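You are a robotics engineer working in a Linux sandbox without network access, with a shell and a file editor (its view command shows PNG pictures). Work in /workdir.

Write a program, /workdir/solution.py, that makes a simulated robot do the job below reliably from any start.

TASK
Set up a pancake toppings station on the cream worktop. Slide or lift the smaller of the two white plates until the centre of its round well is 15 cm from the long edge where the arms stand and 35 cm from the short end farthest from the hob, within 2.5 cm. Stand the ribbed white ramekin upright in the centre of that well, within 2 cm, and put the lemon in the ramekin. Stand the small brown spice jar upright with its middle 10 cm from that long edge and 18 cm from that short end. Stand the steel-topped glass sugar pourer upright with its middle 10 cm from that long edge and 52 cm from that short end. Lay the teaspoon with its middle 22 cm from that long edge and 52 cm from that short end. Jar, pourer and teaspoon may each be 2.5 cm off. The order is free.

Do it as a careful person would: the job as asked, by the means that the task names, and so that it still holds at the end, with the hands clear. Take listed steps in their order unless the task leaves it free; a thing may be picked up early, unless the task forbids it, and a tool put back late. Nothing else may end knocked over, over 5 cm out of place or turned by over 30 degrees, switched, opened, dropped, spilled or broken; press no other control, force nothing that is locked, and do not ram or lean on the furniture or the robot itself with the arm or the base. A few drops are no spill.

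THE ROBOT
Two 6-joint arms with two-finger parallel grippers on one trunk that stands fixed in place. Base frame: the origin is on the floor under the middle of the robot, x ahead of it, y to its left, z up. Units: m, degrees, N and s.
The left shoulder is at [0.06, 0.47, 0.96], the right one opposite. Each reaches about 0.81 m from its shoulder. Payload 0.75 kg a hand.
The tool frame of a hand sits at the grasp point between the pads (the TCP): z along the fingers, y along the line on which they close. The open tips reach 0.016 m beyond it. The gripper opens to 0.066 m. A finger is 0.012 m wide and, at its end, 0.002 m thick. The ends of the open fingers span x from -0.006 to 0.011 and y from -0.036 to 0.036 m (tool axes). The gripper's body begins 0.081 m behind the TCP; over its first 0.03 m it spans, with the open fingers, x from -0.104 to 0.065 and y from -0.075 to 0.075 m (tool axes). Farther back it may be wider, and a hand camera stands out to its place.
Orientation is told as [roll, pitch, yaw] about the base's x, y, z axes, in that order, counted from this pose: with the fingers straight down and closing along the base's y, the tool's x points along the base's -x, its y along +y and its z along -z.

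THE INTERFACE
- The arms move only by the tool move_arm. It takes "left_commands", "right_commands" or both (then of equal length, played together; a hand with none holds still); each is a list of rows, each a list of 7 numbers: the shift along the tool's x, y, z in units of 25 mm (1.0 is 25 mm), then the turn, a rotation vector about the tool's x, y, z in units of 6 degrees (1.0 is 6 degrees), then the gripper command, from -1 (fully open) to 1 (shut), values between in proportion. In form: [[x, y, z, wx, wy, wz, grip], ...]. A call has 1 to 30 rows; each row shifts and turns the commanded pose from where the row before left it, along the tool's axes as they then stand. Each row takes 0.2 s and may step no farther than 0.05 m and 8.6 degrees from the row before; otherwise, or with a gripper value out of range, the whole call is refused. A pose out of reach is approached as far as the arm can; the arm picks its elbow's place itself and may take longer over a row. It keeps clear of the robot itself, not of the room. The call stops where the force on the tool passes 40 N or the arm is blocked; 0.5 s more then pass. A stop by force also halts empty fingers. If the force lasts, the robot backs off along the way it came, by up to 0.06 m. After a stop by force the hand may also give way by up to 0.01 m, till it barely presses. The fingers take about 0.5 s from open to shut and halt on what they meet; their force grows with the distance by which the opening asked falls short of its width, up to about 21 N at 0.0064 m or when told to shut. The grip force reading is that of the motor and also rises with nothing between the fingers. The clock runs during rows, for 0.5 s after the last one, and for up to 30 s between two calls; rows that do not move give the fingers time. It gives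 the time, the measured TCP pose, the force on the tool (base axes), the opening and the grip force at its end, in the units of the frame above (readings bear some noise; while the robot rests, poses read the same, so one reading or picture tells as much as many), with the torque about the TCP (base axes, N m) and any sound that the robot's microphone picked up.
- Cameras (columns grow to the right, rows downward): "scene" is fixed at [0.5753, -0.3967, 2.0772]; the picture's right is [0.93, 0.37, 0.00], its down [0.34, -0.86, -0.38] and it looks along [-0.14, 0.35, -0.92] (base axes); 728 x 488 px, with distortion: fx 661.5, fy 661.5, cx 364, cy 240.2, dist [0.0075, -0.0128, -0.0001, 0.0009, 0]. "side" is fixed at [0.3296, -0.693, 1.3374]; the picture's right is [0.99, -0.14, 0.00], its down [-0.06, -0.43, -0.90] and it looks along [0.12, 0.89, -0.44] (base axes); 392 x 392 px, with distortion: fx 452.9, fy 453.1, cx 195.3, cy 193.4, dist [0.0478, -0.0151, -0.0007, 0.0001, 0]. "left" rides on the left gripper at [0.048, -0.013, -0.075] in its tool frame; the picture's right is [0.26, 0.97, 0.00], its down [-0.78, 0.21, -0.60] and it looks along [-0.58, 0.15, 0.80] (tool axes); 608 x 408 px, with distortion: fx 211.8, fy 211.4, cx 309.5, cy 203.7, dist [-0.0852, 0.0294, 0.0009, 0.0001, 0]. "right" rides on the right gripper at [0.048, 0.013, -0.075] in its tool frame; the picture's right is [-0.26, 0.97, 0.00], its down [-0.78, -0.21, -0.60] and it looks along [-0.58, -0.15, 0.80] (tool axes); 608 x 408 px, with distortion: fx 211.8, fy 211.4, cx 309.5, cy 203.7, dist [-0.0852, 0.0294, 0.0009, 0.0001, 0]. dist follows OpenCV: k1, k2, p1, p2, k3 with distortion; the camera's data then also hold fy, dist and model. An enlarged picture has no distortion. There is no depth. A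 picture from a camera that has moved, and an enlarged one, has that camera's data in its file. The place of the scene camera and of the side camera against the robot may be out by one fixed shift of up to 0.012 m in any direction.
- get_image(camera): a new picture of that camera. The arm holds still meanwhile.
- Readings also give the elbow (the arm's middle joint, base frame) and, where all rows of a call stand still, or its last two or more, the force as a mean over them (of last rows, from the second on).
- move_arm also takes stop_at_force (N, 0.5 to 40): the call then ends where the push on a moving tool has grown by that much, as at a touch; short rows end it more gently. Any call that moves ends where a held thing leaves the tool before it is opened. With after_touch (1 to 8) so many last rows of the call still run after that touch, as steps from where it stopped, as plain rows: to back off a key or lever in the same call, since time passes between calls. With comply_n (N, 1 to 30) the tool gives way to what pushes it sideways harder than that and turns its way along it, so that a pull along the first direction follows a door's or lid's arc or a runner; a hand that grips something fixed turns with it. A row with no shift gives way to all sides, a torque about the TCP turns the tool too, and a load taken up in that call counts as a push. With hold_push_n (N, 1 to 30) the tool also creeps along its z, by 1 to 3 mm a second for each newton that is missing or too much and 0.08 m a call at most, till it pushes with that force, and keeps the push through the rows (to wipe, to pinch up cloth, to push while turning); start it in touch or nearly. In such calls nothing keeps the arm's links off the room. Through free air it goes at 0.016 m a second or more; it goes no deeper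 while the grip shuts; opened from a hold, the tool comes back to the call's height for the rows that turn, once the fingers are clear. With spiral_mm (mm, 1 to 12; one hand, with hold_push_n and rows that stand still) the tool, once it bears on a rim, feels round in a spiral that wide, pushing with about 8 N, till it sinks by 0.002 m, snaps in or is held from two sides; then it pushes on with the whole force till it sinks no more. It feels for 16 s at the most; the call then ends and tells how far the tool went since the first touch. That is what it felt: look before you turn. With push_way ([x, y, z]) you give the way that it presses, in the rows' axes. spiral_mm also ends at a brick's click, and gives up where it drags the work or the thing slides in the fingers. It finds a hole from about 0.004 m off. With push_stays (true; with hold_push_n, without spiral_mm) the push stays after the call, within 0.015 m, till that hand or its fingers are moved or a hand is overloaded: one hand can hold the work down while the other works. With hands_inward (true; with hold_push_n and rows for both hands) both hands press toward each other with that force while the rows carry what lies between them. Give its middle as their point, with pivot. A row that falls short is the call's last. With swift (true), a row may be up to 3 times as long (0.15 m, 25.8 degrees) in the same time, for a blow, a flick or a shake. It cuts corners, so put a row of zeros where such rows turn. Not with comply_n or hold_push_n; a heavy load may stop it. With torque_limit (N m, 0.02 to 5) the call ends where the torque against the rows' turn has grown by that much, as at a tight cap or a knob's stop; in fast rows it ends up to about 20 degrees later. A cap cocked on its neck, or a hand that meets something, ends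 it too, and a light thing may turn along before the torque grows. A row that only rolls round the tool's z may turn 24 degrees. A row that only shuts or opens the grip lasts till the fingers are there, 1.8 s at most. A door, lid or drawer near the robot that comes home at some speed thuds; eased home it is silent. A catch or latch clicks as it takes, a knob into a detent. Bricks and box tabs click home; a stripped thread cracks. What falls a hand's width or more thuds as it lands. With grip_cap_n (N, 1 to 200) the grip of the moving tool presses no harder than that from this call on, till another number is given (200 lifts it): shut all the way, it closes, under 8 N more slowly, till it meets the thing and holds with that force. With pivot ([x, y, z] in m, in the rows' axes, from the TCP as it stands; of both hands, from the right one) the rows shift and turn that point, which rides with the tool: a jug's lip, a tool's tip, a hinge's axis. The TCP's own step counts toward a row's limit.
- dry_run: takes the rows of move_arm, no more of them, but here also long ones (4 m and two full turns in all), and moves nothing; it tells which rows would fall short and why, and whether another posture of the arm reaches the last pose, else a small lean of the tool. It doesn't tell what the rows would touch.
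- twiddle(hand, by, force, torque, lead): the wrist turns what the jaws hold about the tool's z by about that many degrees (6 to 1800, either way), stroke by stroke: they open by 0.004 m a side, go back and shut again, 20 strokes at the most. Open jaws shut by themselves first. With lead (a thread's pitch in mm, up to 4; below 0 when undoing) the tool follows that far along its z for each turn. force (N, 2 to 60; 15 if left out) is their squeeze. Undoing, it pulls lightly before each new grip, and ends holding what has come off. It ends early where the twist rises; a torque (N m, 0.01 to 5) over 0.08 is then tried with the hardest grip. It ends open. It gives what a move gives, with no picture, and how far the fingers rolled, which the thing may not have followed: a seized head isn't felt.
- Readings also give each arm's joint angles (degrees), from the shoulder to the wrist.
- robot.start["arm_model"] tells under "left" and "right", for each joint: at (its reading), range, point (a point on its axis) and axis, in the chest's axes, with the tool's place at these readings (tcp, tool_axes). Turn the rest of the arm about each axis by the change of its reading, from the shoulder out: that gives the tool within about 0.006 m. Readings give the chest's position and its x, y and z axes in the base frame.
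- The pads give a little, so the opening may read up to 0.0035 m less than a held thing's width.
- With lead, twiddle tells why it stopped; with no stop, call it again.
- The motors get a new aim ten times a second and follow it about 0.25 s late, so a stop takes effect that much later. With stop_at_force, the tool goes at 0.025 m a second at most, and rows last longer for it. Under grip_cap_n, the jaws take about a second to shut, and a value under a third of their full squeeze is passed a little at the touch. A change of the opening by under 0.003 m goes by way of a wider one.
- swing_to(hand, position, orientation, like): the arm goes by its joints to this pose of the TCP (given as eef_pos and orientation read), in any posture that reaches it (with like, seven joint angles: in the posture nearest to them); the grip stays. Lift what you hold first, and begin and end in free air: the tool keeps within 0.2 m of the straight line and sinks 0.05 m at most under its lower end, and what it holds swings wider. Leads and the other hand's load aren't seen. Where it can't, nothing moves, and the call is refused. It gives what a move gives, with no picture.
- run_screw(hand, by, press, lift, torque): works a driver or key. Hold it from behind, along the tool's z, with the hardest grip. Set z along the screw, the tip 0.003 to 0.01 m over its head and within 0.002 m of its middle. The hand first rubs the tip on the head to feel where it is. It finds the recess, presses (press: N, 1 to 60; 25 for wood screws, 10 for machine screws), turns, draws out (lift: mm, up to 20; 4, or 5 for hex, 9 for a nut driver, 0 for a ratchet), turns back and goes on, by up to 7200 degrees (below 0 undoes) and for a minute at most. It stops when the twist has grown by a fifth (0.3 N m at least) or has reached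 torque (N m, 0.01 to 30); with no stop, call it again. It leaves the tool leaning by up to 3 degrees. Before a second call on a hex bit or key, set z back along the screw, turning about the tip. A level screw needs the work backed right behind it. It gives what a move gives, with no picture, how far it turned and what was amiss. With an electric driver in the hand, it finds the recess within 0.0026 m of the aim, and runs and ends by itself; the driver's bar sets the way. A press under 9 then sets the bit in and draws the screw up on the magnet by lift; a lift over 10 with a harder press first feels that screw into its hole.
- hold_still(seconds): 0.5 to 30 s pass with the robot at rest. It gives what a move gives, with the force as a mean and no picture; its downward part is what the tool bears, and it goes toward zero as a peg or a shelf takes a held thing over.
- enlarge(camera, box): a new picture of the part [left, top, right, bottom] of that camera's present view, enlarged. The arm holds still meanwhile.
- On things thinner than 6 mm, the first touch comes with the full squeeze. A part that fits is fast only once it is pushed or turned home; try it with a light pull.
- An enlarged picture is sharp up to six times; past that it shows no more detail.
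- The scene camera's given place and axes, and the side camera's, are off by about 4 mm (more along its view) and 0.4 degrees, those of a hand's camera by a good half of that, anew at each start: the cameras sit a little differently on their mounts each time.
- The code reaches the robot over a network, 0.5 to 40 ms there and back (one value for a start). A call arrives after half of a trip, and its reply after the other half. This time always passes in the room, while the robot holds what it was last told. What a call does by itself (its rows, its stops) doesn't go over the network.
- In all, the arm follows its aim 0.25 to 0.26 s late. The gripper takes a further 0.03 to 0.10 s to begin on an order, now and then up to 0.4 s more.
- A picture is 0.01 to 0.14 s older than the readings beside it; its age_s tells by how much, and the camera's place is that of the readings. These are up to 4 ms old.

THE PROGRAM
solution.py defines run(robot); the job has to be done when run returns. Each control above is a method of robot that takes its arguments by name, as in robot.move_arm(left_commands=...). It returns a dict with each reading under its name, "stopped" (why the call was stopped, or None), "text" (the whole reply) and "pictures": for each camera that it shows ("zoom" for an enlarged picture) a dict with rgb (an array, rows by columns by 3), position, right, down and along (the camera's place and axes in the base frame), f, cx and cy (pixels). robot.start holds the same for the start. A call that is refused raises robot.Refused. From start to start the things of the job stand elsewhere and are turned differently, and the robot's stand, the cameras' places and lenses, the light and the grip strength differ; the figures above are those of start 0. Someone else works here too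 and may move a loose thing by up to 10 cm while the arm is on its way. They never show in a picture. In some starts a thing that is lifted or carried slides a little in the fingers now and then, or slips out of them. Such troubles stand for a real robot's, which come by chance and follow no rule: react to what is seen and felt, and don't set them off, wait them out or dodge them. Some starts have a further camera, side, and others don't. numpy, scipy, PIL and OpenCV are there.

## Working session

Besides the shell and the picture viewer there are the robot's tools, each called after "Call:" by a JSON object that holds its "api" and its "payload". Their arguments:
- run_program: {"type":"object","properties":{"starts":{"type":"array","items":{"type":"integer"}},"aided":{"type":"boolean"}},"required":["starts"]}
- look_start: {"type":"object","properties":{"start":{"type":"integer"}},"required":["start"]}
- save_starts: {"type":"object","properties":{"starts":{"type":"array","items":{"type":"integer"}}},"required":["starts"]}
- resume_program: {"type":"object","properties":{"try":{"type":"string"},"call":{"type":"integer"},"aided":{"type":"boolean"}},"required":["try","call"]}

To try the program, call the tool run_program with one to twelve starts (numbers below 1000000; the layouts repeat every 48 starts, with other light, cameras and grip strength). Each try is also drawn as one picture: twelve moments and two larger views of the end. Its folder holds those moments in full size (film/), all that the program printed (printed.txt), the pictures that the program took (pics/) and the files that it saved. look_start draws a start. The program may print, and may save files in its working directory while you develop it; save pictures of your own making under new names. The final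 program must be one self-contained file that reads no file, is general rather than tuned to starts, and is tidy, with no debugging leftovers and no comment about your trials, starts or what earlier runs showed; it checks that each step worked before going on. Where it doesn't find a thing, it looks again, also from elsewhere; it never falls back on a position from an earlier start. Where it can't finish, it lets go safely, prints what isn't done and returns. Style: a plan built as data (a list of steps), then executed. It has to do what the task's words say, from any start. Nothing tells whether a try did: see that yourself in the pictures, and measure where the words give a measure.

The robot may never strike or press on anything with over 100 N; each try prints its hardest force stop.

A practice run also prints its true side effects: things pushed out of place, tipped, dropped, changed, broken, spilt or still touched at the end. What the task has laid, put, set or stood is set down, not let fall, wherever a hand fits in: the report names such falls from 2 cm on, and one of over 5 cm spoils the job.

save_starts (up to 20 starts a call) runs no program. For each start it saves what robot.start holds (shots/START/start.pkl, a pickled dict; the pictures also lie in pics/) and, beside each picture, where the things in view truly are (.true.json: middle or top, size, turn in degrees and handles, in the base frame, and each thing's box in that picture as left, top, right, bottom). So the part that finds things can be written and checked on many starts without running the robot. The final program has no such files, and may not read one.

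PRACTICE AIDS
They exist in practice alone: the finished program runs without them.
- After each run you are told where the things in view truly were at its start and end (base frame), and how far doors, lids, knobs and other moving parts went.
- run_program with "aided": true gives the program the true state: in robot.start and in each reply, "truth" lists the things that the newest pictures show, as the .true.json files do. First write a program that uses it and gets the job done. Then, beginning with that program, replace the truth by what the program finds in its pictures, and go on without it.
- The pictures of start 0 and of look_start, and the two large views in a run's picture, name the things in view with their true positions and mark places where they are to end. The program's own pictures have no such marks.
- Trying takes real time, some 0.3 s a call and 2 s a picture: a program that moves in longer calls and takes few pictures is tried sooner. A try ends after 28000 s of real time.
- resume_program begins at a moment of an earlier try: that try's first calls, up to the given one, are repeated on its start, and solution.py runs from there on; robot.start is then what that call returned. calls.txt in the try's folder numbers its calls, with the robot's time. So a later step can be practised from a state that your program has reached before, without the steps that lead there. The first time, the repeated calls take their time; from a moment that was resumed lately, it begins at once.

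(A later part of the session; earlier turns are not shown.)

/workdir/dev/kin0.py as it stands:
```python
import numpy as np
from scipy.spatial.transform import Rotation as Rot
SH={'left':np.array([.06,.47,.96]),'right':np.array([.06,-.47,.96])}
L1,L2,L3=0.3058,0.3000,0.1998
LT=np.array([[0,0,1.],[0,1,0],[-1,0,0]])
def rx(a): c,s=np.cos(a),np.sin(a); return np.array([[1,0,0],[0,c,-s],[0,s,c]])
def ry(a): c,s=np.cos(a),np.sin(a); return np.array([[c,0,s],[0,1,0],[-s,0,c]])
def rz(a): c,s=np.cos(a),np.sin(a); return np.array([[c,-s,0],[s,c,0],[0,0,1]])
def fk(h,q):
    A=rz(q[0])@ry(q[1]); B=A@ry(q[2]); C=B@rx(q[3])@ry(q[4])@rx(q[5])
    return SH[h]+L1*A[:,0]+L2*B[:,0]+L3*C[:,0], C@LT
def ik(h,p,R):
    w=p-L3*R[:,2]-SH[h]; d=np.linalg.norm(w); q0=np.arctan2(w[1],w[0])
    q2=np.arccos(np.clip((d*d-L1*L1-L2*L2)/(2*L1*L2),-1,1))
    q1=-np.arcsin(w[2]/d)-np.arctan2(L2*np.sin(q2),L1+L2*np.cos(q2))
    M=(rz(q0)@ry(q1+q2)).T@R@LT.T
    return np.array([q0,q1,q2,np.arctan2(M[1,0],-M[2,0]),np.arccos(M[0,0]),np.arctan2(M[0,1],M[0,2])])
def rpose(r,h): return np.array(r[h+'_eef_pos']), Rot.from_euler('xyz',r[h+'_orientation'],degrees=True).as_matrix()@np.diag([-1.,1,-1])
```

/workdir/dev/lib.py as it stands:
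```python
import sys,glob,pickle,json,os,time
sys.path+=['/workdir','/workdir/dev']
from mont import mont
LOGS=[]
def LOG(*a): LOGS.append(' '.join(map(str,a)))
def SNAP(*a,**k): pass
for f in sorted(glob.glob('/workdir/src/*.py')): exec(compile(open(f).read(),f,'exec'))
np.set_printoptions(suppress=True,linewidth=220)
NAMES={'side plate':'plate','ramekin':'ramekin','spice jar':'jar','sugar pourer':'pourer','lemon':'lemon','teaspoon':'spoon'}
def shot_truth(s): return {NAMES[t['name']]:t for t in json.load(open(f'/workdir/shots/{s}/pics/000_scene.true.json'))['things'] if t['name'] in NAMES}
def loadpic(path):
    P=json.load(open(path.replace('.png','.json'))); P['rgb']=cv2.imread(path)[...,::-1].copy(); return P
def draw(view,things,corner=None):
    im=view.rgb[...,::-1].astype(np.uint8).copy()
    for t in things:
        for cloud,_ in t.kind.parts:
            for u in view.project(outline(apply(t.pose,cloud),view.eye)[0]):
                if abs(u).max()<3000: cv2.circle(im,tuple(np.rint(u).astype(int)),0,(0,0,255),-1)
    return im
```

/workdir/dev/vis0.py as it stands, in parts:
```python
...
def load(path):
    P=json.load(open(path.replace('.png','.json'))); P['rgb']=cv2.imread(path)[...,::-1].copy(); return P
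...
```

View /workdir/start0/pics/000_scene.png

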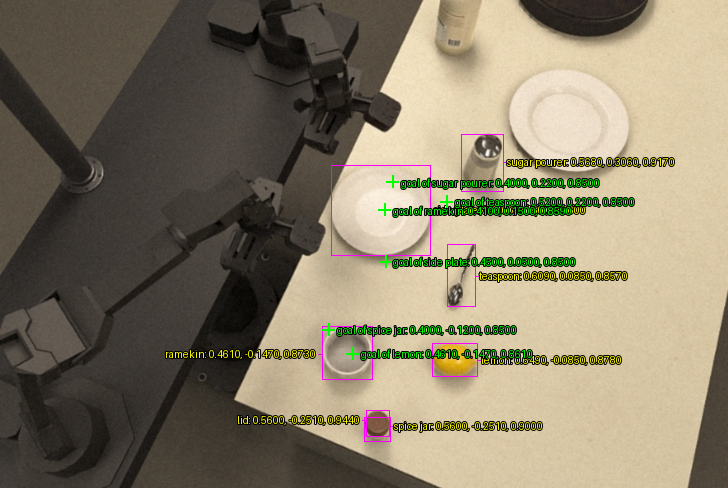

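```bash
cd /workdir && cat dev/vis1.py dev/t6.py dev/e1.py; cat runs/004_start0/printed.txt | cut -c1-220 | head -50; cat mont.py
```

```text
from vis0 import *
import copy
from scipy.optimize import least_squares
def unit(v): return v/np.maximum(np.linalg.norm(v,axis=-1,keepdims=True),1e-12)
def lathe(prof): return np.concatenate([ring(r,z,48) for r,z in prof])
def lemon_cloud():
    s=np.sin(np.linspace(-1.5,1.5,25)); X=lathe(zip(0.0289*(1-abs(s)**2.2)**(1/2.2),s*0.0385))
    return X[:,[2,0,1]]+[0,0,0.0283]
# cue: weights on (log brightness, blueness) of inside minus outside
PARTS={'plate':[(lathe([(0.0992,0.019)]),(3,12))],
 'ramekin':[(lathe([(0.0442,0.044)]),(3,10)),(lathe([(0.0395,0.0445)]),(-6,0))],
 'jar':[(lathe([(0.018,0.1025),(0.019,0.1005),(0.021,0.072),(0.021,0.056)]),(-2,-0.5))],
 'pourer':[(lathe([(0.0145,0.1335),(0.0265,0.124)]),(-1.5,0)),(lathe([(0.028,0.086),(0.031,0.005)]),(-4,0))],
 'lemon':[(lemon_cloud(),(0,-1.5))]}
def feats(v):
    a=np.log(v.rgb.astype(np.float32)+12); return np.dstack([a.mean(2),a[...,2]-a[...,:2].mean(2)])
def outline(cloud,eye,n=64):
    w=unit(cloud.mean(0)-eye); a=unit(np.cross(w,[1,0.3,0.1])); b=np.cross(w,a)
    d=cloud-eye; uv=np.column_stack([d@a,d@b])/np.maximum(d@w,1e-3)[:,None]
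    k=cv2.convexHull((uv*1e4).astype(np.float32),returnPoints=False)[:,0]; k=np.r_[k,k[0]]
    s=np.r_[0,np.cumsum(np.linalg.norm(np.diff(uv[k],axis=0),axis=1))]; t=np.linspace(0,s[-1],n,endpoint=False)
    X=np.column_stack([np.interp(t,s,cloud[k,i]) for i in range(3)])
    return X,unit(np.roll(X,-1,0)-np.roll(X,1,0))
def line(a,b,eye,n=120):
    a=np.array(a,float);b=np.array(b,float);t=unit(b-a); s0=(eye-a)@t; h=np.linalg.norm(eye-a-s0*t)
    s=s0+h*np.tan(np.linspace(np.arctan(-s0/h),np.arctan((np.linalg.norm(b-a)-s0)/h),n))
    return a+s[:,None]*t,np.tile(t,(n,1))
def finger_mask(v,p,R,w):
    m=np.zeros(v.rgb.shape[:2],np.uint8)
    for sg in(-1,1):
        P=np.array([(x,sg*(w/2+y),z) for x,y,z in [(-.006,0,.016),(.007,0,.016),(.007,.003,.016),(.016,.025,-.035),(.028,.004,-.045),(.028,.03,-.045),(.03,.03,-.07),(-.028,.005,-.06),(-.028,.005,-.09)]])
        uv=np.clip(v.project(p+P@R.T),-3000,3000)
        cv2.fillConvexPoly(m,cv2.convexHull(uv.astype(np.int32)),1)
    return cv2.dilate(m,np.ones((21,21),np.uint8))
def sample(img,uv,border=0): return cv2.remap(img,uv.astype(np.float32),None,cv2.INTER_LINEAR,borderValue=border)
def match(v,F,free,X,T,cue,reach,straight):
    uv=v.project(X); t=unit(v.project(X+1e-4*T)-uv); n=np.column_stack([t[:,1],-t[:,0]])
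    ok=(sample(free,uv[None])[0]>0.9)&((X-v.p)@v.R[:,2]>0.02)
    if ok.sum()<10: return None
    X,uv,n=X[ok],uv[ok],n[ok]
    K=int(reach*1.5)+6; k=np.arange(-K,K+1); G=uv[:,None]+k[None,:,None]*n[:,None]
    prof=sample(F,G)@np.array(cue,np.float32); val=cv2.erode(sample(free,G),np.ones((1,7),np.uint8))>0.9
    resp=cv2.filter2D(prof,-1,np.array([[.15,.4,.45,0,-.45,-.4,-.15]],np.float32))*val
    sc=np.tanh(np.maximum(resp,0)); sc=0.5*(sc+cv2.dilate(sc,np.ones((1,3),np.uint8)))
    if straight:
        s=(uv-uv[0])@unit(uv[-1]-uv[0]); s=s/s[-1]; B=np.column_stack([1-s,s])
    else: B=n
    g=np.arange(-reach,reach+1); H=np.stack(np.meshgrid(g,g),-1).reshape(-1,2)
    idx=np.clip(np.rint(H@B.T).astype(int)+K,3,2*K-3); i=np.arange(len(X))
    tot=sc[i,idx].mean(1); j=idx[tot.argmax()]
    j=j+resp[i[:,None],j[:,None]+np.arange(-2,3)].argmax(1)-2
    a,b,c=resp[i,j-1],resp[i,j],resp[i,j+1]
    good=(b>0.25)&(b>=a)&(b>=c)
    off=j-K+0.5*(a-c)/np.minimum(a-2*b+c,-1e-6)
    if good.sum()<8: return None
    return X[good],(uv+off[:,None]*n)[good],n[good],tot.max()
def moved(v,x,c):
    w=copy.copy(v); D=Rot.from_rotvec(x[3:]).as_matrix(); w.R=D@v.R; w.p=c+D@(v.p-c)+x[:3]; return w
NAMES={'side plate':'plate','ramekin':'ramekin','spice jar':'jar','sugar pourer':'pourer','lemon':'lemon'}
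def localise(P,truth,draw=False):
    h=P['cam']; r=P['r']; v=View(P); p=np.array(r[h+'_eef_pos']); R=Rot.from_euler('xyz',r[h+'_orientation'],degrees=True).as_matrix()@np.diag([-1,1,-1])
    F=feats(v); F[...,0]=v.rgb.mean(2)/160; free=(1-finger_mask(v,p,R,r[h+'_gripper_width'])).astype(np.float32)
    T={NAMES.get(t['name']):t for t in truth}; x0,y0=np.array(T['plate']['centre'][:2])-[0.11,0.45]
    C=[(x0,y0+1.0,.85),(x0,y0,.85),(x0+.80,y0,.85),(x0+.80,y0+1.0,.85)]
    x=np.zeros(6)
    for reach in (25,10,4,3):
        w=moved(v,x,p); M=[]
        for a,b in zip(C[1:],C[:-1]): M.append(match(w,F,free,*line(a,b,w.p),(2,0),reach,True))
        for nme,parts in PARTS.items():
            for cloud,cue in parts:
                cl=Rot.from_euler('z',T[nme]['yaw'],degrees=True).apply(cloud)+[*T[nme]['centre'][:2],.85]
                M.append(match(w,F,free,*outline(cl,w.p),cue,reach,False))
        M=[m for m in M if m and m[3]>0.35]
        X,U,N=[np.concatenate([m[i] for m in M]) for i in range(3)]
        f=lambda x: np.r_[((moved(v,x,p).project(X)-U)*N).sum(1),x[:3]/0.01,x[3:]/0.1]
        s=least_squares(f,x,loss='cauchy',f_scale=max(0.7,reach/5),x_scale=0.01); x=s.x
    cov=np.linalg.inv(s.jac.T@s.jac)
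    im=None
    if draw:
        im=v.rgb[...,::-1].copy(); im[free==0]//=2
        for u in U: cv2.circle(im,tuple(np.rint(u).astype(int)),0,(0,255,0),-1)
        for u in moved(v,x,p).project(X): cv2.circle(im,tuple(np.rint(u).astype(int)),0,(0,0,255),-1)
    return x,np.sqrt(np.diag(cov)),np.median(abs(s.fun)),M,R,im
import sys,pickle; sys.path+=['dev','.']
from vis1 import *
from kin0 import *
np.set_printoptions(suppress=True,linewidth=220)
ALL=[]
for s in (0,1,5,8):
  d=pickle.load(open(f'runs/004_start{s}/data.pkl','rb'))
  for h in SH:
    D=[]; qp=ik(h,*rpose(d['start'],h)); sg=np.zeros(6)
    for P in d['pics']:
        if P['cam']!=h: continue
        x,sd,res,M,R,im=localise(P,d['start']['truth']); v=View(P); p,R=rpose(P['r'],h)
        X,U,N=[np.concatenate([m[i] for m in M]) for i in range(3)]
        q=ik(h,p,R); sg=np.clip(sg+(q-qp)/0.005,-1,1); qp=q
        D.append((v,q,X,U,N,R.T@v.R,sg,res))
    ALL.append((s,h,D))
print('per-picture',np.mean([e[7] for s,h,D in ALL for e in D]))
base=dict(dq=[.04]*6,sag=[.005]*3,shift=[.002]*3,tool=[.003]*3,trot=[.005]*3,brot=[0]*3,gain=[0]*6,play=[0]*6,link=[0]*2,lens=[0]*3)
for name,ch in dict(base={},shift=dict(shift=[.03]*3),brot=dict(shift=[.03]*3,brot=[.02]*3),gain=dict(shift=[.03]*3,gain=[.01]*6),play=dict(shift=[.03]*3,play=[.005]*6),link=dict(shift=[.03]*3,link=[.003]*2),lens=dict(shift=[.03]*3,lens=[.01,2,2])).items():
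    S={**base,**ch}; sig=np.concatenate(list(S.values())); act=sig>0; cuts=np.cumsum([len(v) for v in S.values()])[:-1]; RES=[]
    for s,h,D in ALL:
        Rm=Rot.from_matrix([e[5] for e in D]).mean().as_matrix(); pm=np.array([.048,.013*(1 if h=='right' else -1),-.075])
        def un(y):
            x=np.zeros(len(sig)); x[act]=y*sig[act]; return dict(zip(S,np.split(x,cuts)))
        def f(y,per=False):
            x=un(y); out=[]; B=Rot.from_rotvec(x['brot']).as_matrix(); E=Rot.from_rotvec(x['trot']).as_matrix()
            for i,(v,q,X,U,N,_,sg,_) in enumerate(D):
                p,R=fk(h,q); a=L1*np.cos(q[1]); b=L2*np.cos(q[1]+q[2]); c=(rz(q[0]).T@R[:,2])[0]*L3
                qq=q+x['dq']+x['gain']*(q-[.6,-1.1,1.1,0,1.1,0])+x['play']*sg; qq[[1,2,4]]+=x['sag']*[(a+.6*b+.15*c)/.4,(b+.25*c)/.3,c/.2]
                p,R=fk(h,qq); p=p+x['link'][0]*(rz(q[0])@ry(q[1]))[:,0]+x['link'][1]*(rz(q[0])@ry(q[1]+q[2]))[:,0]
                p=SH[h]+B@(p-SH[h]); R=B@R
                w=copy.copy(v); w.p=p+x['shift']+R@(pm+x['tool']); w.R=R@E@Rm; w.f=v.f*(1+x['lens'][0]); w.c=v.c+x['lens'][1:]
                out.append(((w.project(X)-U)*N).sum(1))
            if per: return [np.median(abs(o)).round(2) for o in out]
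            return np.concatenate(out+[y*0.7])
        r=least_squares(f,np.zeros(act.sum()),loss='soft_l1',f_scale=1); x=un(r.x); RES.append(np.mean(f(r.x,True)))
        if name in('shift',): print('   ',s,h,{k:(v*(1000 if k in('shift','tool','link') else 57.3)).round(1).tolist() for k,v in x.items() if v.any()})
    print(name,np.round(RES,2),np.mean(RES).round(3))
def run(robot):
    b=Rb(robot)
    rng=np.random.default_rng(0)
    for h,sg in (('right',-1),('left',1)):
        for (x,y,z,tilt,roll) in [(0.35,0.2,1.08,20,0),(0.45,0.2,1.06,20,0),(0.45,0.2,1.06,45,0),(0.6,0.2,1.06,45,0),(0.6,0.2,1.06,45,40),(0.6,0.2,1.06,45,-40),(0.55,0.05,1.06,50,0),(0.42,0.12,1.06,20,60),(0.42,0.12,1.06,20,-60),(0.40,0.2,1.06,0,0)]:
            p=np.array([x,y*sg,z])
            b.go(h,p,tool(radial(h,p),tilt,roll)); b.pic(h)
        if h=='right' and abs(robot.start['pictures']['scene']['position'][0]-0.5753)<1e-3:
            for az in (0,90):
                b.go(h,[0.45,-0.2,0.99],tool(az,0)); b.zoom('side',[0.45,-0.2,1.07],0.3);b.zoom('side',[0.45,-0.2,1.01],0.1)
            b.grip(h,1); b.zoom('side',[0.45,-0.2,1.01],0.1); b.pic(h); b.grip(h,0); b.pic(h); b.grip(h,-1); b.pic(h)
            b.go(h,[0.45,-0.2,1.08])
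        p=np.array([0.2,0.2*sg,1.1]); b.go(h,p,tool(radial(h,p),0))
    b.pic('scene')
    print(b.pics[0]['truth'])
    b.save()
right t 1.9 cmd [ 0.35 -0.2   1.08] err mm [-0.7  1.9 -6.5] deg [-0.7  0.9 -0.3] F [11.4, 11.7, 8.3] w 0.0659 0.0 q [43.3, -5.1, 0.0, 95.4, -0.1, 70.8, 0.7]
right t 3.3 cmd [ 0.45 -0.2   1.06] err mm [-4.4 -2.3  1.9] deg [0.4 0.1 0.3] F [-13.9, -9.4, -8.4] w 0.0659 0.1 q [34.5, 8.0, 0.0, 81.9, 0.6, 70.0, -0.7]
right t 4.6 cmd [ 0.45 -0.2   1.06] err mm [ 1.   1.7 -9.4] deg [-0.4  1.6  0.1] F [14.1, 11.1, 2.9] w 0.0659 0.0 q [34.6, -2.5, 0.0, 105.3, 1.0, 33.9, -0.6]
right t 6.1 cmd [ 0.6  -0.2   1.06] err mm [-4.4 -1.   0.4] deg [0.7 0.3 0.2] F [-18.1, -8.9, -7.2] w 0.0659 0.1 q [26.4, 20.0, 0.0, 73.8, 1.4, 41.2, -0.9]
right t 7.8 cmd [ 0.6  -0.2   1.06] err mm [-2.1 -0.7  0.8] deg [0.4 0.2 0.5] F [-20.0, -9.0, -7.7] w 0.0659 0.1 q [26.3, 20.5, 0.0, 73.0, 1.3, 41.5, 38.7]
right t 10.8 cmd [ 0.6  -0.2   1.06] err mm [-1.3 -1.4  1.5] deg [ 0.9  0.4 -0.3] F [-17.0, -8.9, -6.0] w 0.0659 0.1 q [26.3, 20.6, 0.0, 72.7, 0.9, 41.7, -40.0]
right t 12.5 cmd [ 0.55 -0.05  1.06] err mm [-3.6 -2.4 -1.9] deg [-0.2  0.3  0.1] F [-15.2, -15.1, -5.0] w 0.0659 0.0 q [40.6, 27.1, 0.0, 65.3, 0.1, 38.1, -0.1]
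right t 15.0 cmd [ 0.42 -0.12  1.06] err mm [  3.9   5.  -12.1] deg [-0.6  0.7  0.6] F [14.7, 15.9, 4.7] w 0.0659 0.1 q [44.2, 16.7, 0.0, 72.0, 0.3, 72.2, 59.3]
right t 19.1 cmd [ 0.42 -0.12  1.06] err mm [  1.6   1.8 -12.4] deg [-0.6  1.2 -0.2] F [7.4, 7.9, -1.9] w 0.0659 0.0 q [44.1, 16.1, 0.0, 72.9, 0.3, 72.2, -59.9]
right t 21.7 cmd [ 0.4  -0.2   1.06] err mm [  0.5   2.5 -12. ] deg [-0.3  0.9  0.6] F [0.0, 1.1, -6.9] w 0.0659 0.1 q [38.5, 15.9, 0.0, 71.1, 0.3, 93.9, -0.6]
right t 23.7 cmd [ 0.45 -0.2   0.99] err mm [-2.9 -0.3  1.5] deg [0.3 0.3 0.6] F [-12.7, -9.0, -3.4] w 0.0659 0.1 q [34.7, 23.2, 0.0, 70.9, 0.4, 86.1, 34.1]
right t 26.8 cmd [ 0.45 -0.2   0.99] err mm [-1.4  0.   2. ] deg [ 0.4  0.1 -0.4] F [-8.6, -6.1, -1.3] w 0.0659 0.1 q [34.6, 23.3, 0.0, 70.6, 0.4, 86.0, -55.0]
right t 28.0 cmd [ 0.45 -0.2   0.99] err mm [-1.2 -0.1  2. ] deg [0.4 0.1 0.1] F [-6.1, -4.7, 0.0] w 0.0 16.3 q [34.6, 23.3, 0.0, 70.6, 0.3, 86.0, -55.6]
right t 28.9 cmd [ 0.45 -0.2   0.99] err mm [-1.4  0.2  1.9] deg [0.5 0.1 0.1] F [-2.8, -0.4, 2.5] w 0.0329 0.0 q [34.6, 23.3, 0.0, 70.6, 0.4, 86.0, -55.6]
right t 29.9 cmd [ 0.45 -0.2   0.99] err mm [-1.1 -0.1  1.8] deg [0.4 0.1 0.1] F [-5.7, -4.4, -0.1] w 0.0659 0.0 q [34.6, 23.3, 0.0, 70.6, 0.3, 86.0, -55.6]
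right t 31.2 cmd [ 0.45 -0.2   1.08] err mm [-0.7 -1.9  1. ] deg [ 0.5 -0.1  0.1] F [-20.9, -13.6, -14.4] w 0.0659 0.1 q [34.4, 25.1, 0.0, 50.5, 0.3, 104.0, -55.7]
right t 33.5 cmd [ 0.2 -0.2  1.1] err mm [ 3.6  3.9 -2.5] deg [-0.1  0.  -0.1] F [7.6, 13.0, 5.5] w 0.0659 0.1 q [62.3, -9.1, 0.0, 93.1, 0.0, 96.2, -0.3]
left t 35.6 cmd [0.35 0.2  1.08] err mm [ 1.6 -1.  -5.1] deg [0.5 0.9 0.1] F [10.1, -10.6, 6.4] w 0.0659 0.0 q [42.8, -5.0, 0.0, 95.0, 0.2, 71.1, -0.1]
left t 36.9 cmd [0.45 0.2  1.06] err mm [-3.6  0.5  3.4] deg [-0.3 -0.  -0.4] F [-11.9, 8.2, -7.9] w 0.0659 0.0 q [34.7, 8.3, 0.0, 81.2, 0.4, 70.4, -0.4]
left t 38.3 cmd [0.45 0.2  1.06] err mm [ 0.8 -1.1 -8. ] deg [ 0.7  1.5 -0.2] F [11.4, -10.2, 3.0] w 0.0659 0.1 q [34.5, -2.6, 0.0, 105.2, 0.9, 34.0, -0.8]
left t 40.0 cmd [0.6  0.2  1.06] err mm [-0.8 -1.6  1. ] deg [-0.3  0.2  0. ] F [-17.0, 9.4, -6.6] w 0.0659 0.0 q [26.7, 20.9, 0.0, 72.3, 0.3, 41.8, 0.0]
left t 41.7 cmd [0.6  0.2  1.06] err mm [-0.3 -0.8  0.3] deg [-0.5  0.4  0.2] F [3.8, -1.9, 4.5] w 0.0659 0.1 q [26.6, 21.1, 0.0, 72.1, 0.4, 42.0, -39.7]
left t 44.7 cmd [0.6  0.2  1.06] err mm [-0.2  0.  -2.4] deg [-0.   0.3 -0.2] F [-2.3, 1.0, -1.3] w 0.0659 0.0 q [26.5, 21.1, 0.0, 72.5, 0.6, 41.7, 39.4]
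left t 46.8 cmd [0.55 0.05 1.06] err mm [-0.1  2.3  0.9] deg [-0.1  0.2  0.6] F [-16.2, 12.5, -4.8] w 0.0659 0.0 q [40.5, 27.5, 0.0, 64.3, -0.5, 38.4, 0.8]
left t 49.3 cmd [0.42 0.12 1.06] err mm [  4.7  -2.2 -10.2] deg [0.2 1.  0.4] F [15.6, -12.9, 3.5] w 0.0659 0.1 q [43.8, 16.4, 0.0, 72.1, 0.4, 72.4, -60.0]
left t 53.4 cmd [0.42 0.12 1.06] err mm [  0.6  -1.3 -12.2] deg [ 1.1  1.1 -0.1] F [14.2, -11.7, 4.3] w 0.0659 0.0 q [44.2, 16.1, 0.0, 72.9, 0.1, 72.6, 59.9]
left t 55.8 cmd [0.4  0.2  1.06] err mm [ 0.3 -2.7 -9.5] deg [0.4 1.  0.3] F [0.7, -1.3, -5.7] w 0.0659 0.0 q [38.6, 16.0, 0.0, 70.5, 0.3, 94.5, 0.3]
left t 57.7 cmd [0.2 0.2 1.1] err mm [ 1.6 -1.8 -2. ] deg [ 0.  -0.1  0.2] F [6.3, -12.3, 4.9] w 0.0659 0.0 q [62.5, -9.7, 0.0, 93.5, -0.1, 96.2, 0.1]
[{'name': 'side plate', 'centre': [0.41, 0.15, 0.86], 'size': [0.2, 0.197, 0.02], 'yaw': 180.0, 'tilt': 0, 'foot_top_z': [0.85, 0.87]}, {'name': 'island worktop', 'top': [0.68, 0.5, 0.85], 'size': [0.72, 1.52], 'yaw': 18
import sys,cv2,numpy as np
def mont(files,out,cols=3,scale=1.0,labels=None):
    ims=[cv2.imread(f) if isinstance(f,str) else f for f in files]
    h=max(i.shape[0] for i in ims);w=max(i.shape[1] for i in ims)
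    rows=(len(ims)+cols-1)//cols
    M=np.zeros((rows*h,cols*w,3),np.uint8)
    for k,i in enumerate(ims):
        i=i.copy()
        lab=labels[k] if labels else (files[k][-40:] if isinstance(files[k],str) else str(k))
        cv2.putText(i,lab,(4,14),0,0.45,(0,255,255),1)
        M[k//cols*h:k//cols*h+i.shape[0],k%cols*w:k%cols*w+i.shape[1]]=i
    if scale!=1: M=cv2.resize(M,None,fx=scale,fy=scale,interpolation=cv2.INTER_AREA)
    cv2.imwrite(out,M)
if __name__=='__main__':
    mont(sys.argv[4:],sys.argv[1],int(sys.argv[2]),float(sys.argv[3]))
```

```bash
cd /workdir && ls runs/004_start0/pics | grep png | head -50; ls runs/003_start0/pics | grep png; python3 mont.py v/a.png 3 0.8 $(ls runs/004_start0/pics/*right.png | head -9)
```

```text
000_left.png
000_right.png
000_scene.png
000_side.png
002_right.png
004_right.png
006_right.png
009_right.png
011_right.png
013_right.png
016_right.png
018_right.png
021_right.png
023_right.png
025_zoom.png
026_zoom.png
029_zoom.png
030_zoom.png
032_zoom.png
033_right.png
035_right.png
037_right.png
042_left.png
044_left.png
046_left.png
049_left.png
051_left.png
053_left.png
056_left.png
058_left.png
061_left.png
063_left.png
065_scene.png
000_left.png
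000_right.png
000_scene.png
000_side.png
001_zoom.png
002_zoom.png
003_zoom.png
004_zoom.png
005_zoom.png
006_zoom.png
007_zoom.png
008_zoom.png
009_zoom.png
010_zoom.png
011_zoom.png
012_zoom.png
```

View /workdir/v/a.png

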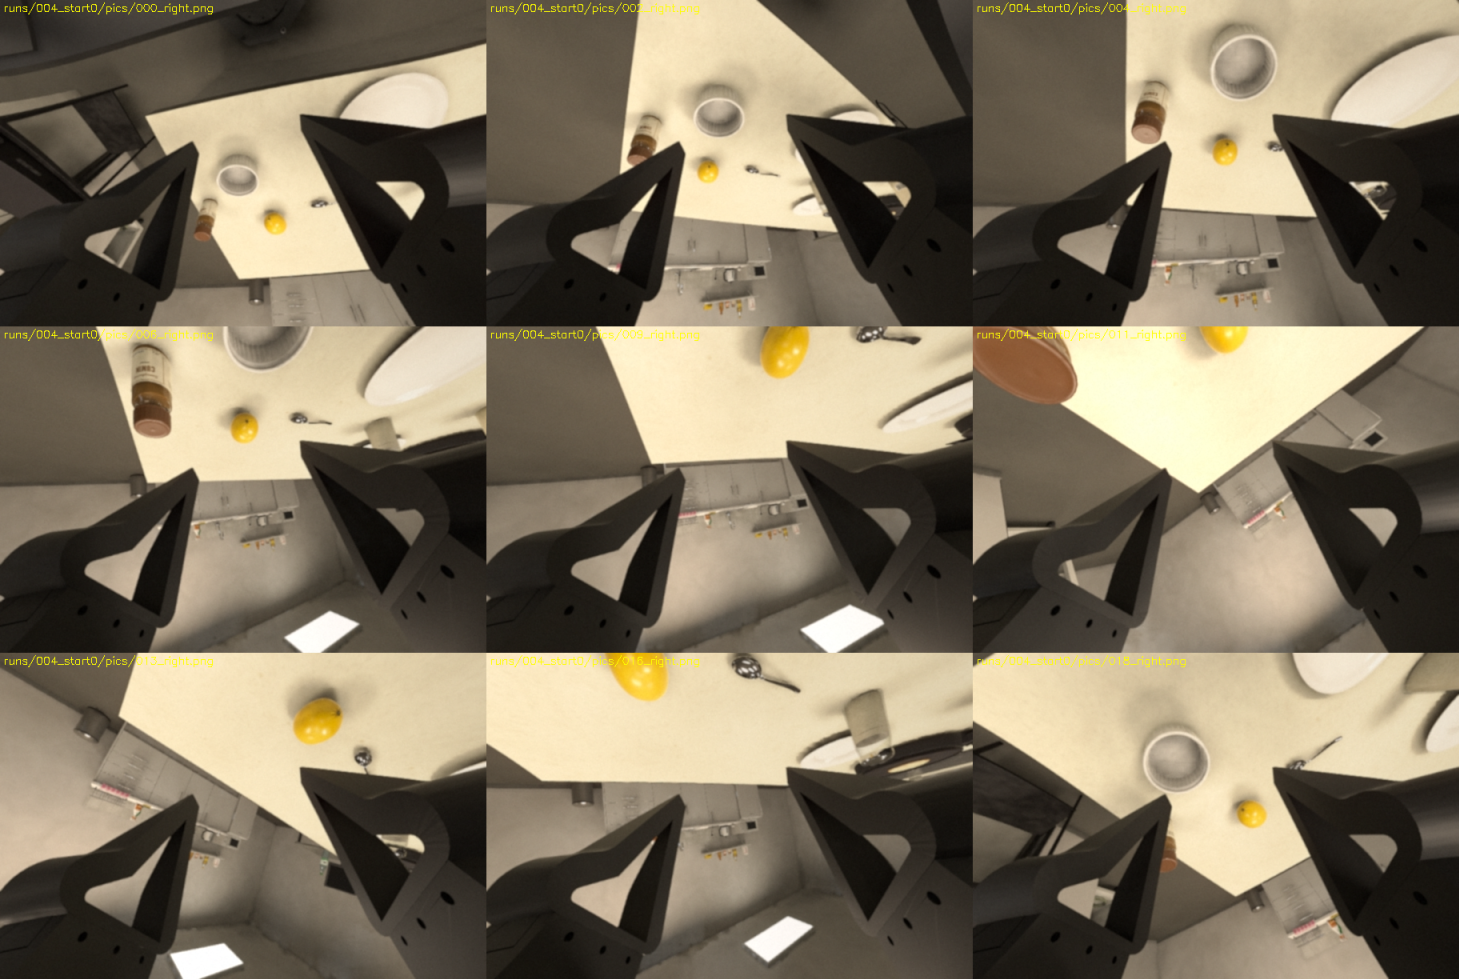

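```bash
cd /workdir && python3 mont.py v/a.png 3 0.75 runs/004_start0/pics/0{25,29,30}_zoom.png runs/004_start0/pics/026_zoom.png runs/004_start0/pics/065_scene.png runs/004_start1/pics/000_scene.png
cat > dev/g1.py <<'E'
from lib import *
for s in range(36):
    T=shot_truth(s); c0=np.array(T['plate']['centre'][:2])-[.11,.45]
    print(s,c0.round(2),*[f"{n[:3]} {(T[n]['centre'][:2]-c0).round(2)}" for n in ('ramekin','jar','lemon','pourer','spoon')],round(T['lemon']['yaw']))
d=pickle.load(open('shots/0/start.pkl','rb')); print(d['arm_model']['right']); print([k for k in d])
E
python3 dev/g1.py
```

```text
0 [ 0.3 -0.3] ram [0.16 0.15] jar [0.26 0.05] lem [0.35 0.22] pou [0.27 0.61] spo [0.31 0.39] -161
1 [ 0.3  -0.35] ram [0.06 0.09] jar [0.22 0.16] lem [0.23 0.07] pou [0.36 0.49] spo [0.26 0.44] 46
2 [ 0.3  -0.35] ram [0.15 0.07] jar [0.27 0.08] lem [0.37 0.26] pou [0.16 0.61] spo [0.24 0.34] -97
3 [ 0.3  -0.45] ram [0.07 0.11] jar [0.32 0.18] lem [0.36 0.08] pou [0.17 0.6 ] spo [0.3 0.4] 41
4 [ 0.3 -0.4] ram [0.18 0.09] jar [0.27 0.17] lem [0.36 0.22] pou [0.29 0.58] spo [0.29 0.37] -61
5 [ 0.3  -0.35] ram [0.08 0.15] jar [0.2  0.11] lem [0.38 0.13] pou [0.2  0.68] spo [0.31 0.44] 3
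6 [ 0.3 -0.4] ram [0.05 0.16] jar [0.09 0.07] lem [0.36 0.15] pou [0.36 0.6 ] spo [0.29 0.53] 44
7 [ 0.35 -0.35] ram [0.05 0.06] jar [0.34 0.17] lem [0.3  0.07] pou [0.14 0.63] spo [0.26 0.45] 29
8 [ 0.3 -0.3] ram [0.06 0.12] jar [0.2  0.13] lem [0.32 0.08] pou [0.19 0.6 ] spo [0.32 0.44] -42
9 [ 0.3  -0.35] ram [0.05 0.11] jar [0.22 0.11] lem [0.31 0.21] pou [0.2  0.66] spo [0.32 0.55] -128
10 [ 0.35 -0.35] ram [0.06 0.12] jar [0.23 0.07] lem [0.32 0.06] pou [0.17 0.66] spo [0.27 0.31] 128
11 [ 0.3  -0.35] ram [0.09 0.05] jar [0.25 0.07] lem [0.36 0.23] pou [0.18 0.65] spo [0.3  0.43] 81
12 [ 0.3 -0.4] ram [0.19 0.18] jar [0.09 0.09] lem [0.39 0.15] pou [0.2  0.69] spo [0.3  0.33] -163
13 [ 0.3 -0.3] ram [0.1  0.16] jar [0.22 0.05] lem [0.38 0.09] pou [0.19 0.63] spo [0.3  0.43] 167
14 [ 0.3 -0.3] ram [0.2  0.17] jar [0.23 0.04] lem [0.4  0.21] pou [0.32 0.53] spo [0.24 0.42] 166
15 [ 0.35 -0.45] ram [0.07 0.15] jar [0.14 0.04] lem [0.29 0.1 ] pou [0.33 0.56] spo [0.27 0.3 ] -97
16 [ 0.3  -0.45] ram [0.05 0.05] jar [0.22 0.14] lem [0.4  0.16] pou [0.36 0.55] spo [0.25 0.31] 10
17 [ 0.3 -0.4] ram [0.04 0.09] jar [0.19 0.15] lem [0.29 0.19] pou [0.2  0.64] spo [0.29 0.53] -156
18 [ 0.3 -0.3] ram [0.14 0.18] jar [0.15 0.07] lem [0.35 0.06] pou [0.37 0.53] spo [0.32 0.4 ] -134
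19 [ 0.3 -0.4] ram [0.07 0.1 ] jar [0.16 0.07] lem [0.37 0.12] pou [0.21 0.66] spo [0.26 0.46] -113
20 [ 0.3  -0.45] ram [0.12 0.11] jar [0.2  0.21] lem [0.25 0.04] pou [0.21 0.69] spo [0.29 0.43] -2
21 [ 0.35 -0.45] ram [0.09 0.07] jar [0.2  0.12] lem [0.37 0.09] pou [0.21 0.66] spo [0.26 0.39] -147
22 [ 0.3 -0.4] ram [0.05 0.06] jar [0.31 0.17] lem [0.36 0.08] pou [0.3  0.61] spo [0.24 0.43] -15
23 [ 0.3 -0.4] ram [0.09 0.1 ] jar [0.22 0.07] lem [0.32 0.15] pou [0.2  0.65] spo [0.24 0.34] -159
24 [ 0.3  -0.35] ram [0.04 0.07] jar [0.19 0.05] lem [0.42 0.18] pou [0.14 0.62] spo [0.25 0.41] 178
25 [ 0.3  -0.35] ram [0.13 0.17] jar [0.3  0.12] lem [0.38 0.23] pou [0.32 0.49] spo [0.3  0.34] 7
26 [ 0.35 -0.4 ] ram [0.05 0.14] jar [0.24 0.06] lem [0.31 0.23] pou [0.3  0.61] spo [0.24 0.41] -52
27 [ 0.3 -0.3] ram [0.08 0.08] jar [0.19 0.09] lem [0.3  0.14] pou [0.36 0.55] spo [0.32 0.42] -142
28 [ 0.3 -0.4] ram [0.09 0.14] jar [0.29 0.08] lem [0.35 0.2 ] pou [0.28 0.61] spo [0.3  0.34] 27
29 [ 0.3 -0.4] ram [0.05 0.06] jar [0.27 0.18] lem [0.31 0.09] pou [0.36 0.53] spo [0.29 0.4 ] -158
30 [ 0.3  -0.35] ram [0.05 0.06] jar [0.21 0.16] lem [0.4 0.2] pou [0.39 0.55] spo [0.31 0.32] 30
31 [ 0.3 -0.4] ram [0.11 0.05] jar [0.2 0.2] lem [0.4  0.14] pou [0.34 0.54] spo [0.24 0.44] -15
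32 [ 0.3  -0.45] ram [0.08 0.13] jar [0.2  0.06] lem [0.33 0.08] pou [0.11 0.61] spo [0.33 0.45] -42
33 [ 0.3 -0.4] ram [0.1  0.17] jar [0.16 0.06] lem [0.21 0.15] pou [0.38 0.61] spo [0.32 0.48] -155
34 [ 0.3  -0.35] ram [0.04 0.08] jar [0.31 0.15] lem [0.31 0.28] pou [0.39 0.58] spo [0.24 0.37] 100
35 [ 0.3 -0.4] ram [0.04 0.09] jar [0.14 0.08] lem [0.37 0.28] pou [0.32 0.57] spo [0.25 0.35] -144
{'at': [60.71, 19.25, 0.0, 59.62, 0.03, 101.81, 60.58], 'range': [[-175.0, 175.0], [-104.0, 70.0], [0.0, 0.0], [2.0, 178.0], [-175.0, 175.0], [-105.0, 126.0], [-175.0, 175.0]], 'point': [[0.06, -0.47, -0.0481], [0.06, -0.47, 0.0], [0.06, -0.47, 0.0], [0.1359, -0.3347, 0.2636], [0.2319, -0.1636, 0.3022], [0.2799, -0.078, 0.3215], [0.2793, -0.079, 0.2168]], 'axis': [[0.0, 0.0, 1.0], [-0.8721, 0.4893, 0.0], [0.0, 0.0, 0.0], [-0.8721, 0.4893, 0.0], [0.4801, 0.8557, 0.1931], [-0.8722, 0.4892, 0.0005], [-0.0062, -0.0101, -0.9999]], 'slides': [False, False, False, False, False, False, False], 'tcp': [0.2788, -0.08, 0.1218], 'tool_axes': [[-1.0, -0.0015, 0.0054], [-0.0016, 0.9999, -0.0101], [-0.0054, -0.0101, -0.9999]]}
['stopped', 'text', 't', 'left_eef_pos', 'left_orientation', 'left_contact_force', 'left_ft_torque', 'left_gripper_width', 'left_gripper_force', 'left_joint angles', 'left_elbow', 'right_eef_pos', 'right_orientation', 'right_contact_force', 'right_ft_torque', 'right_gripper_width', 'right_gripper_force', 'right_joint angles', 'right_elbow', 'chest position', 'chest axes', 'pictures', 'arm_model']
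```

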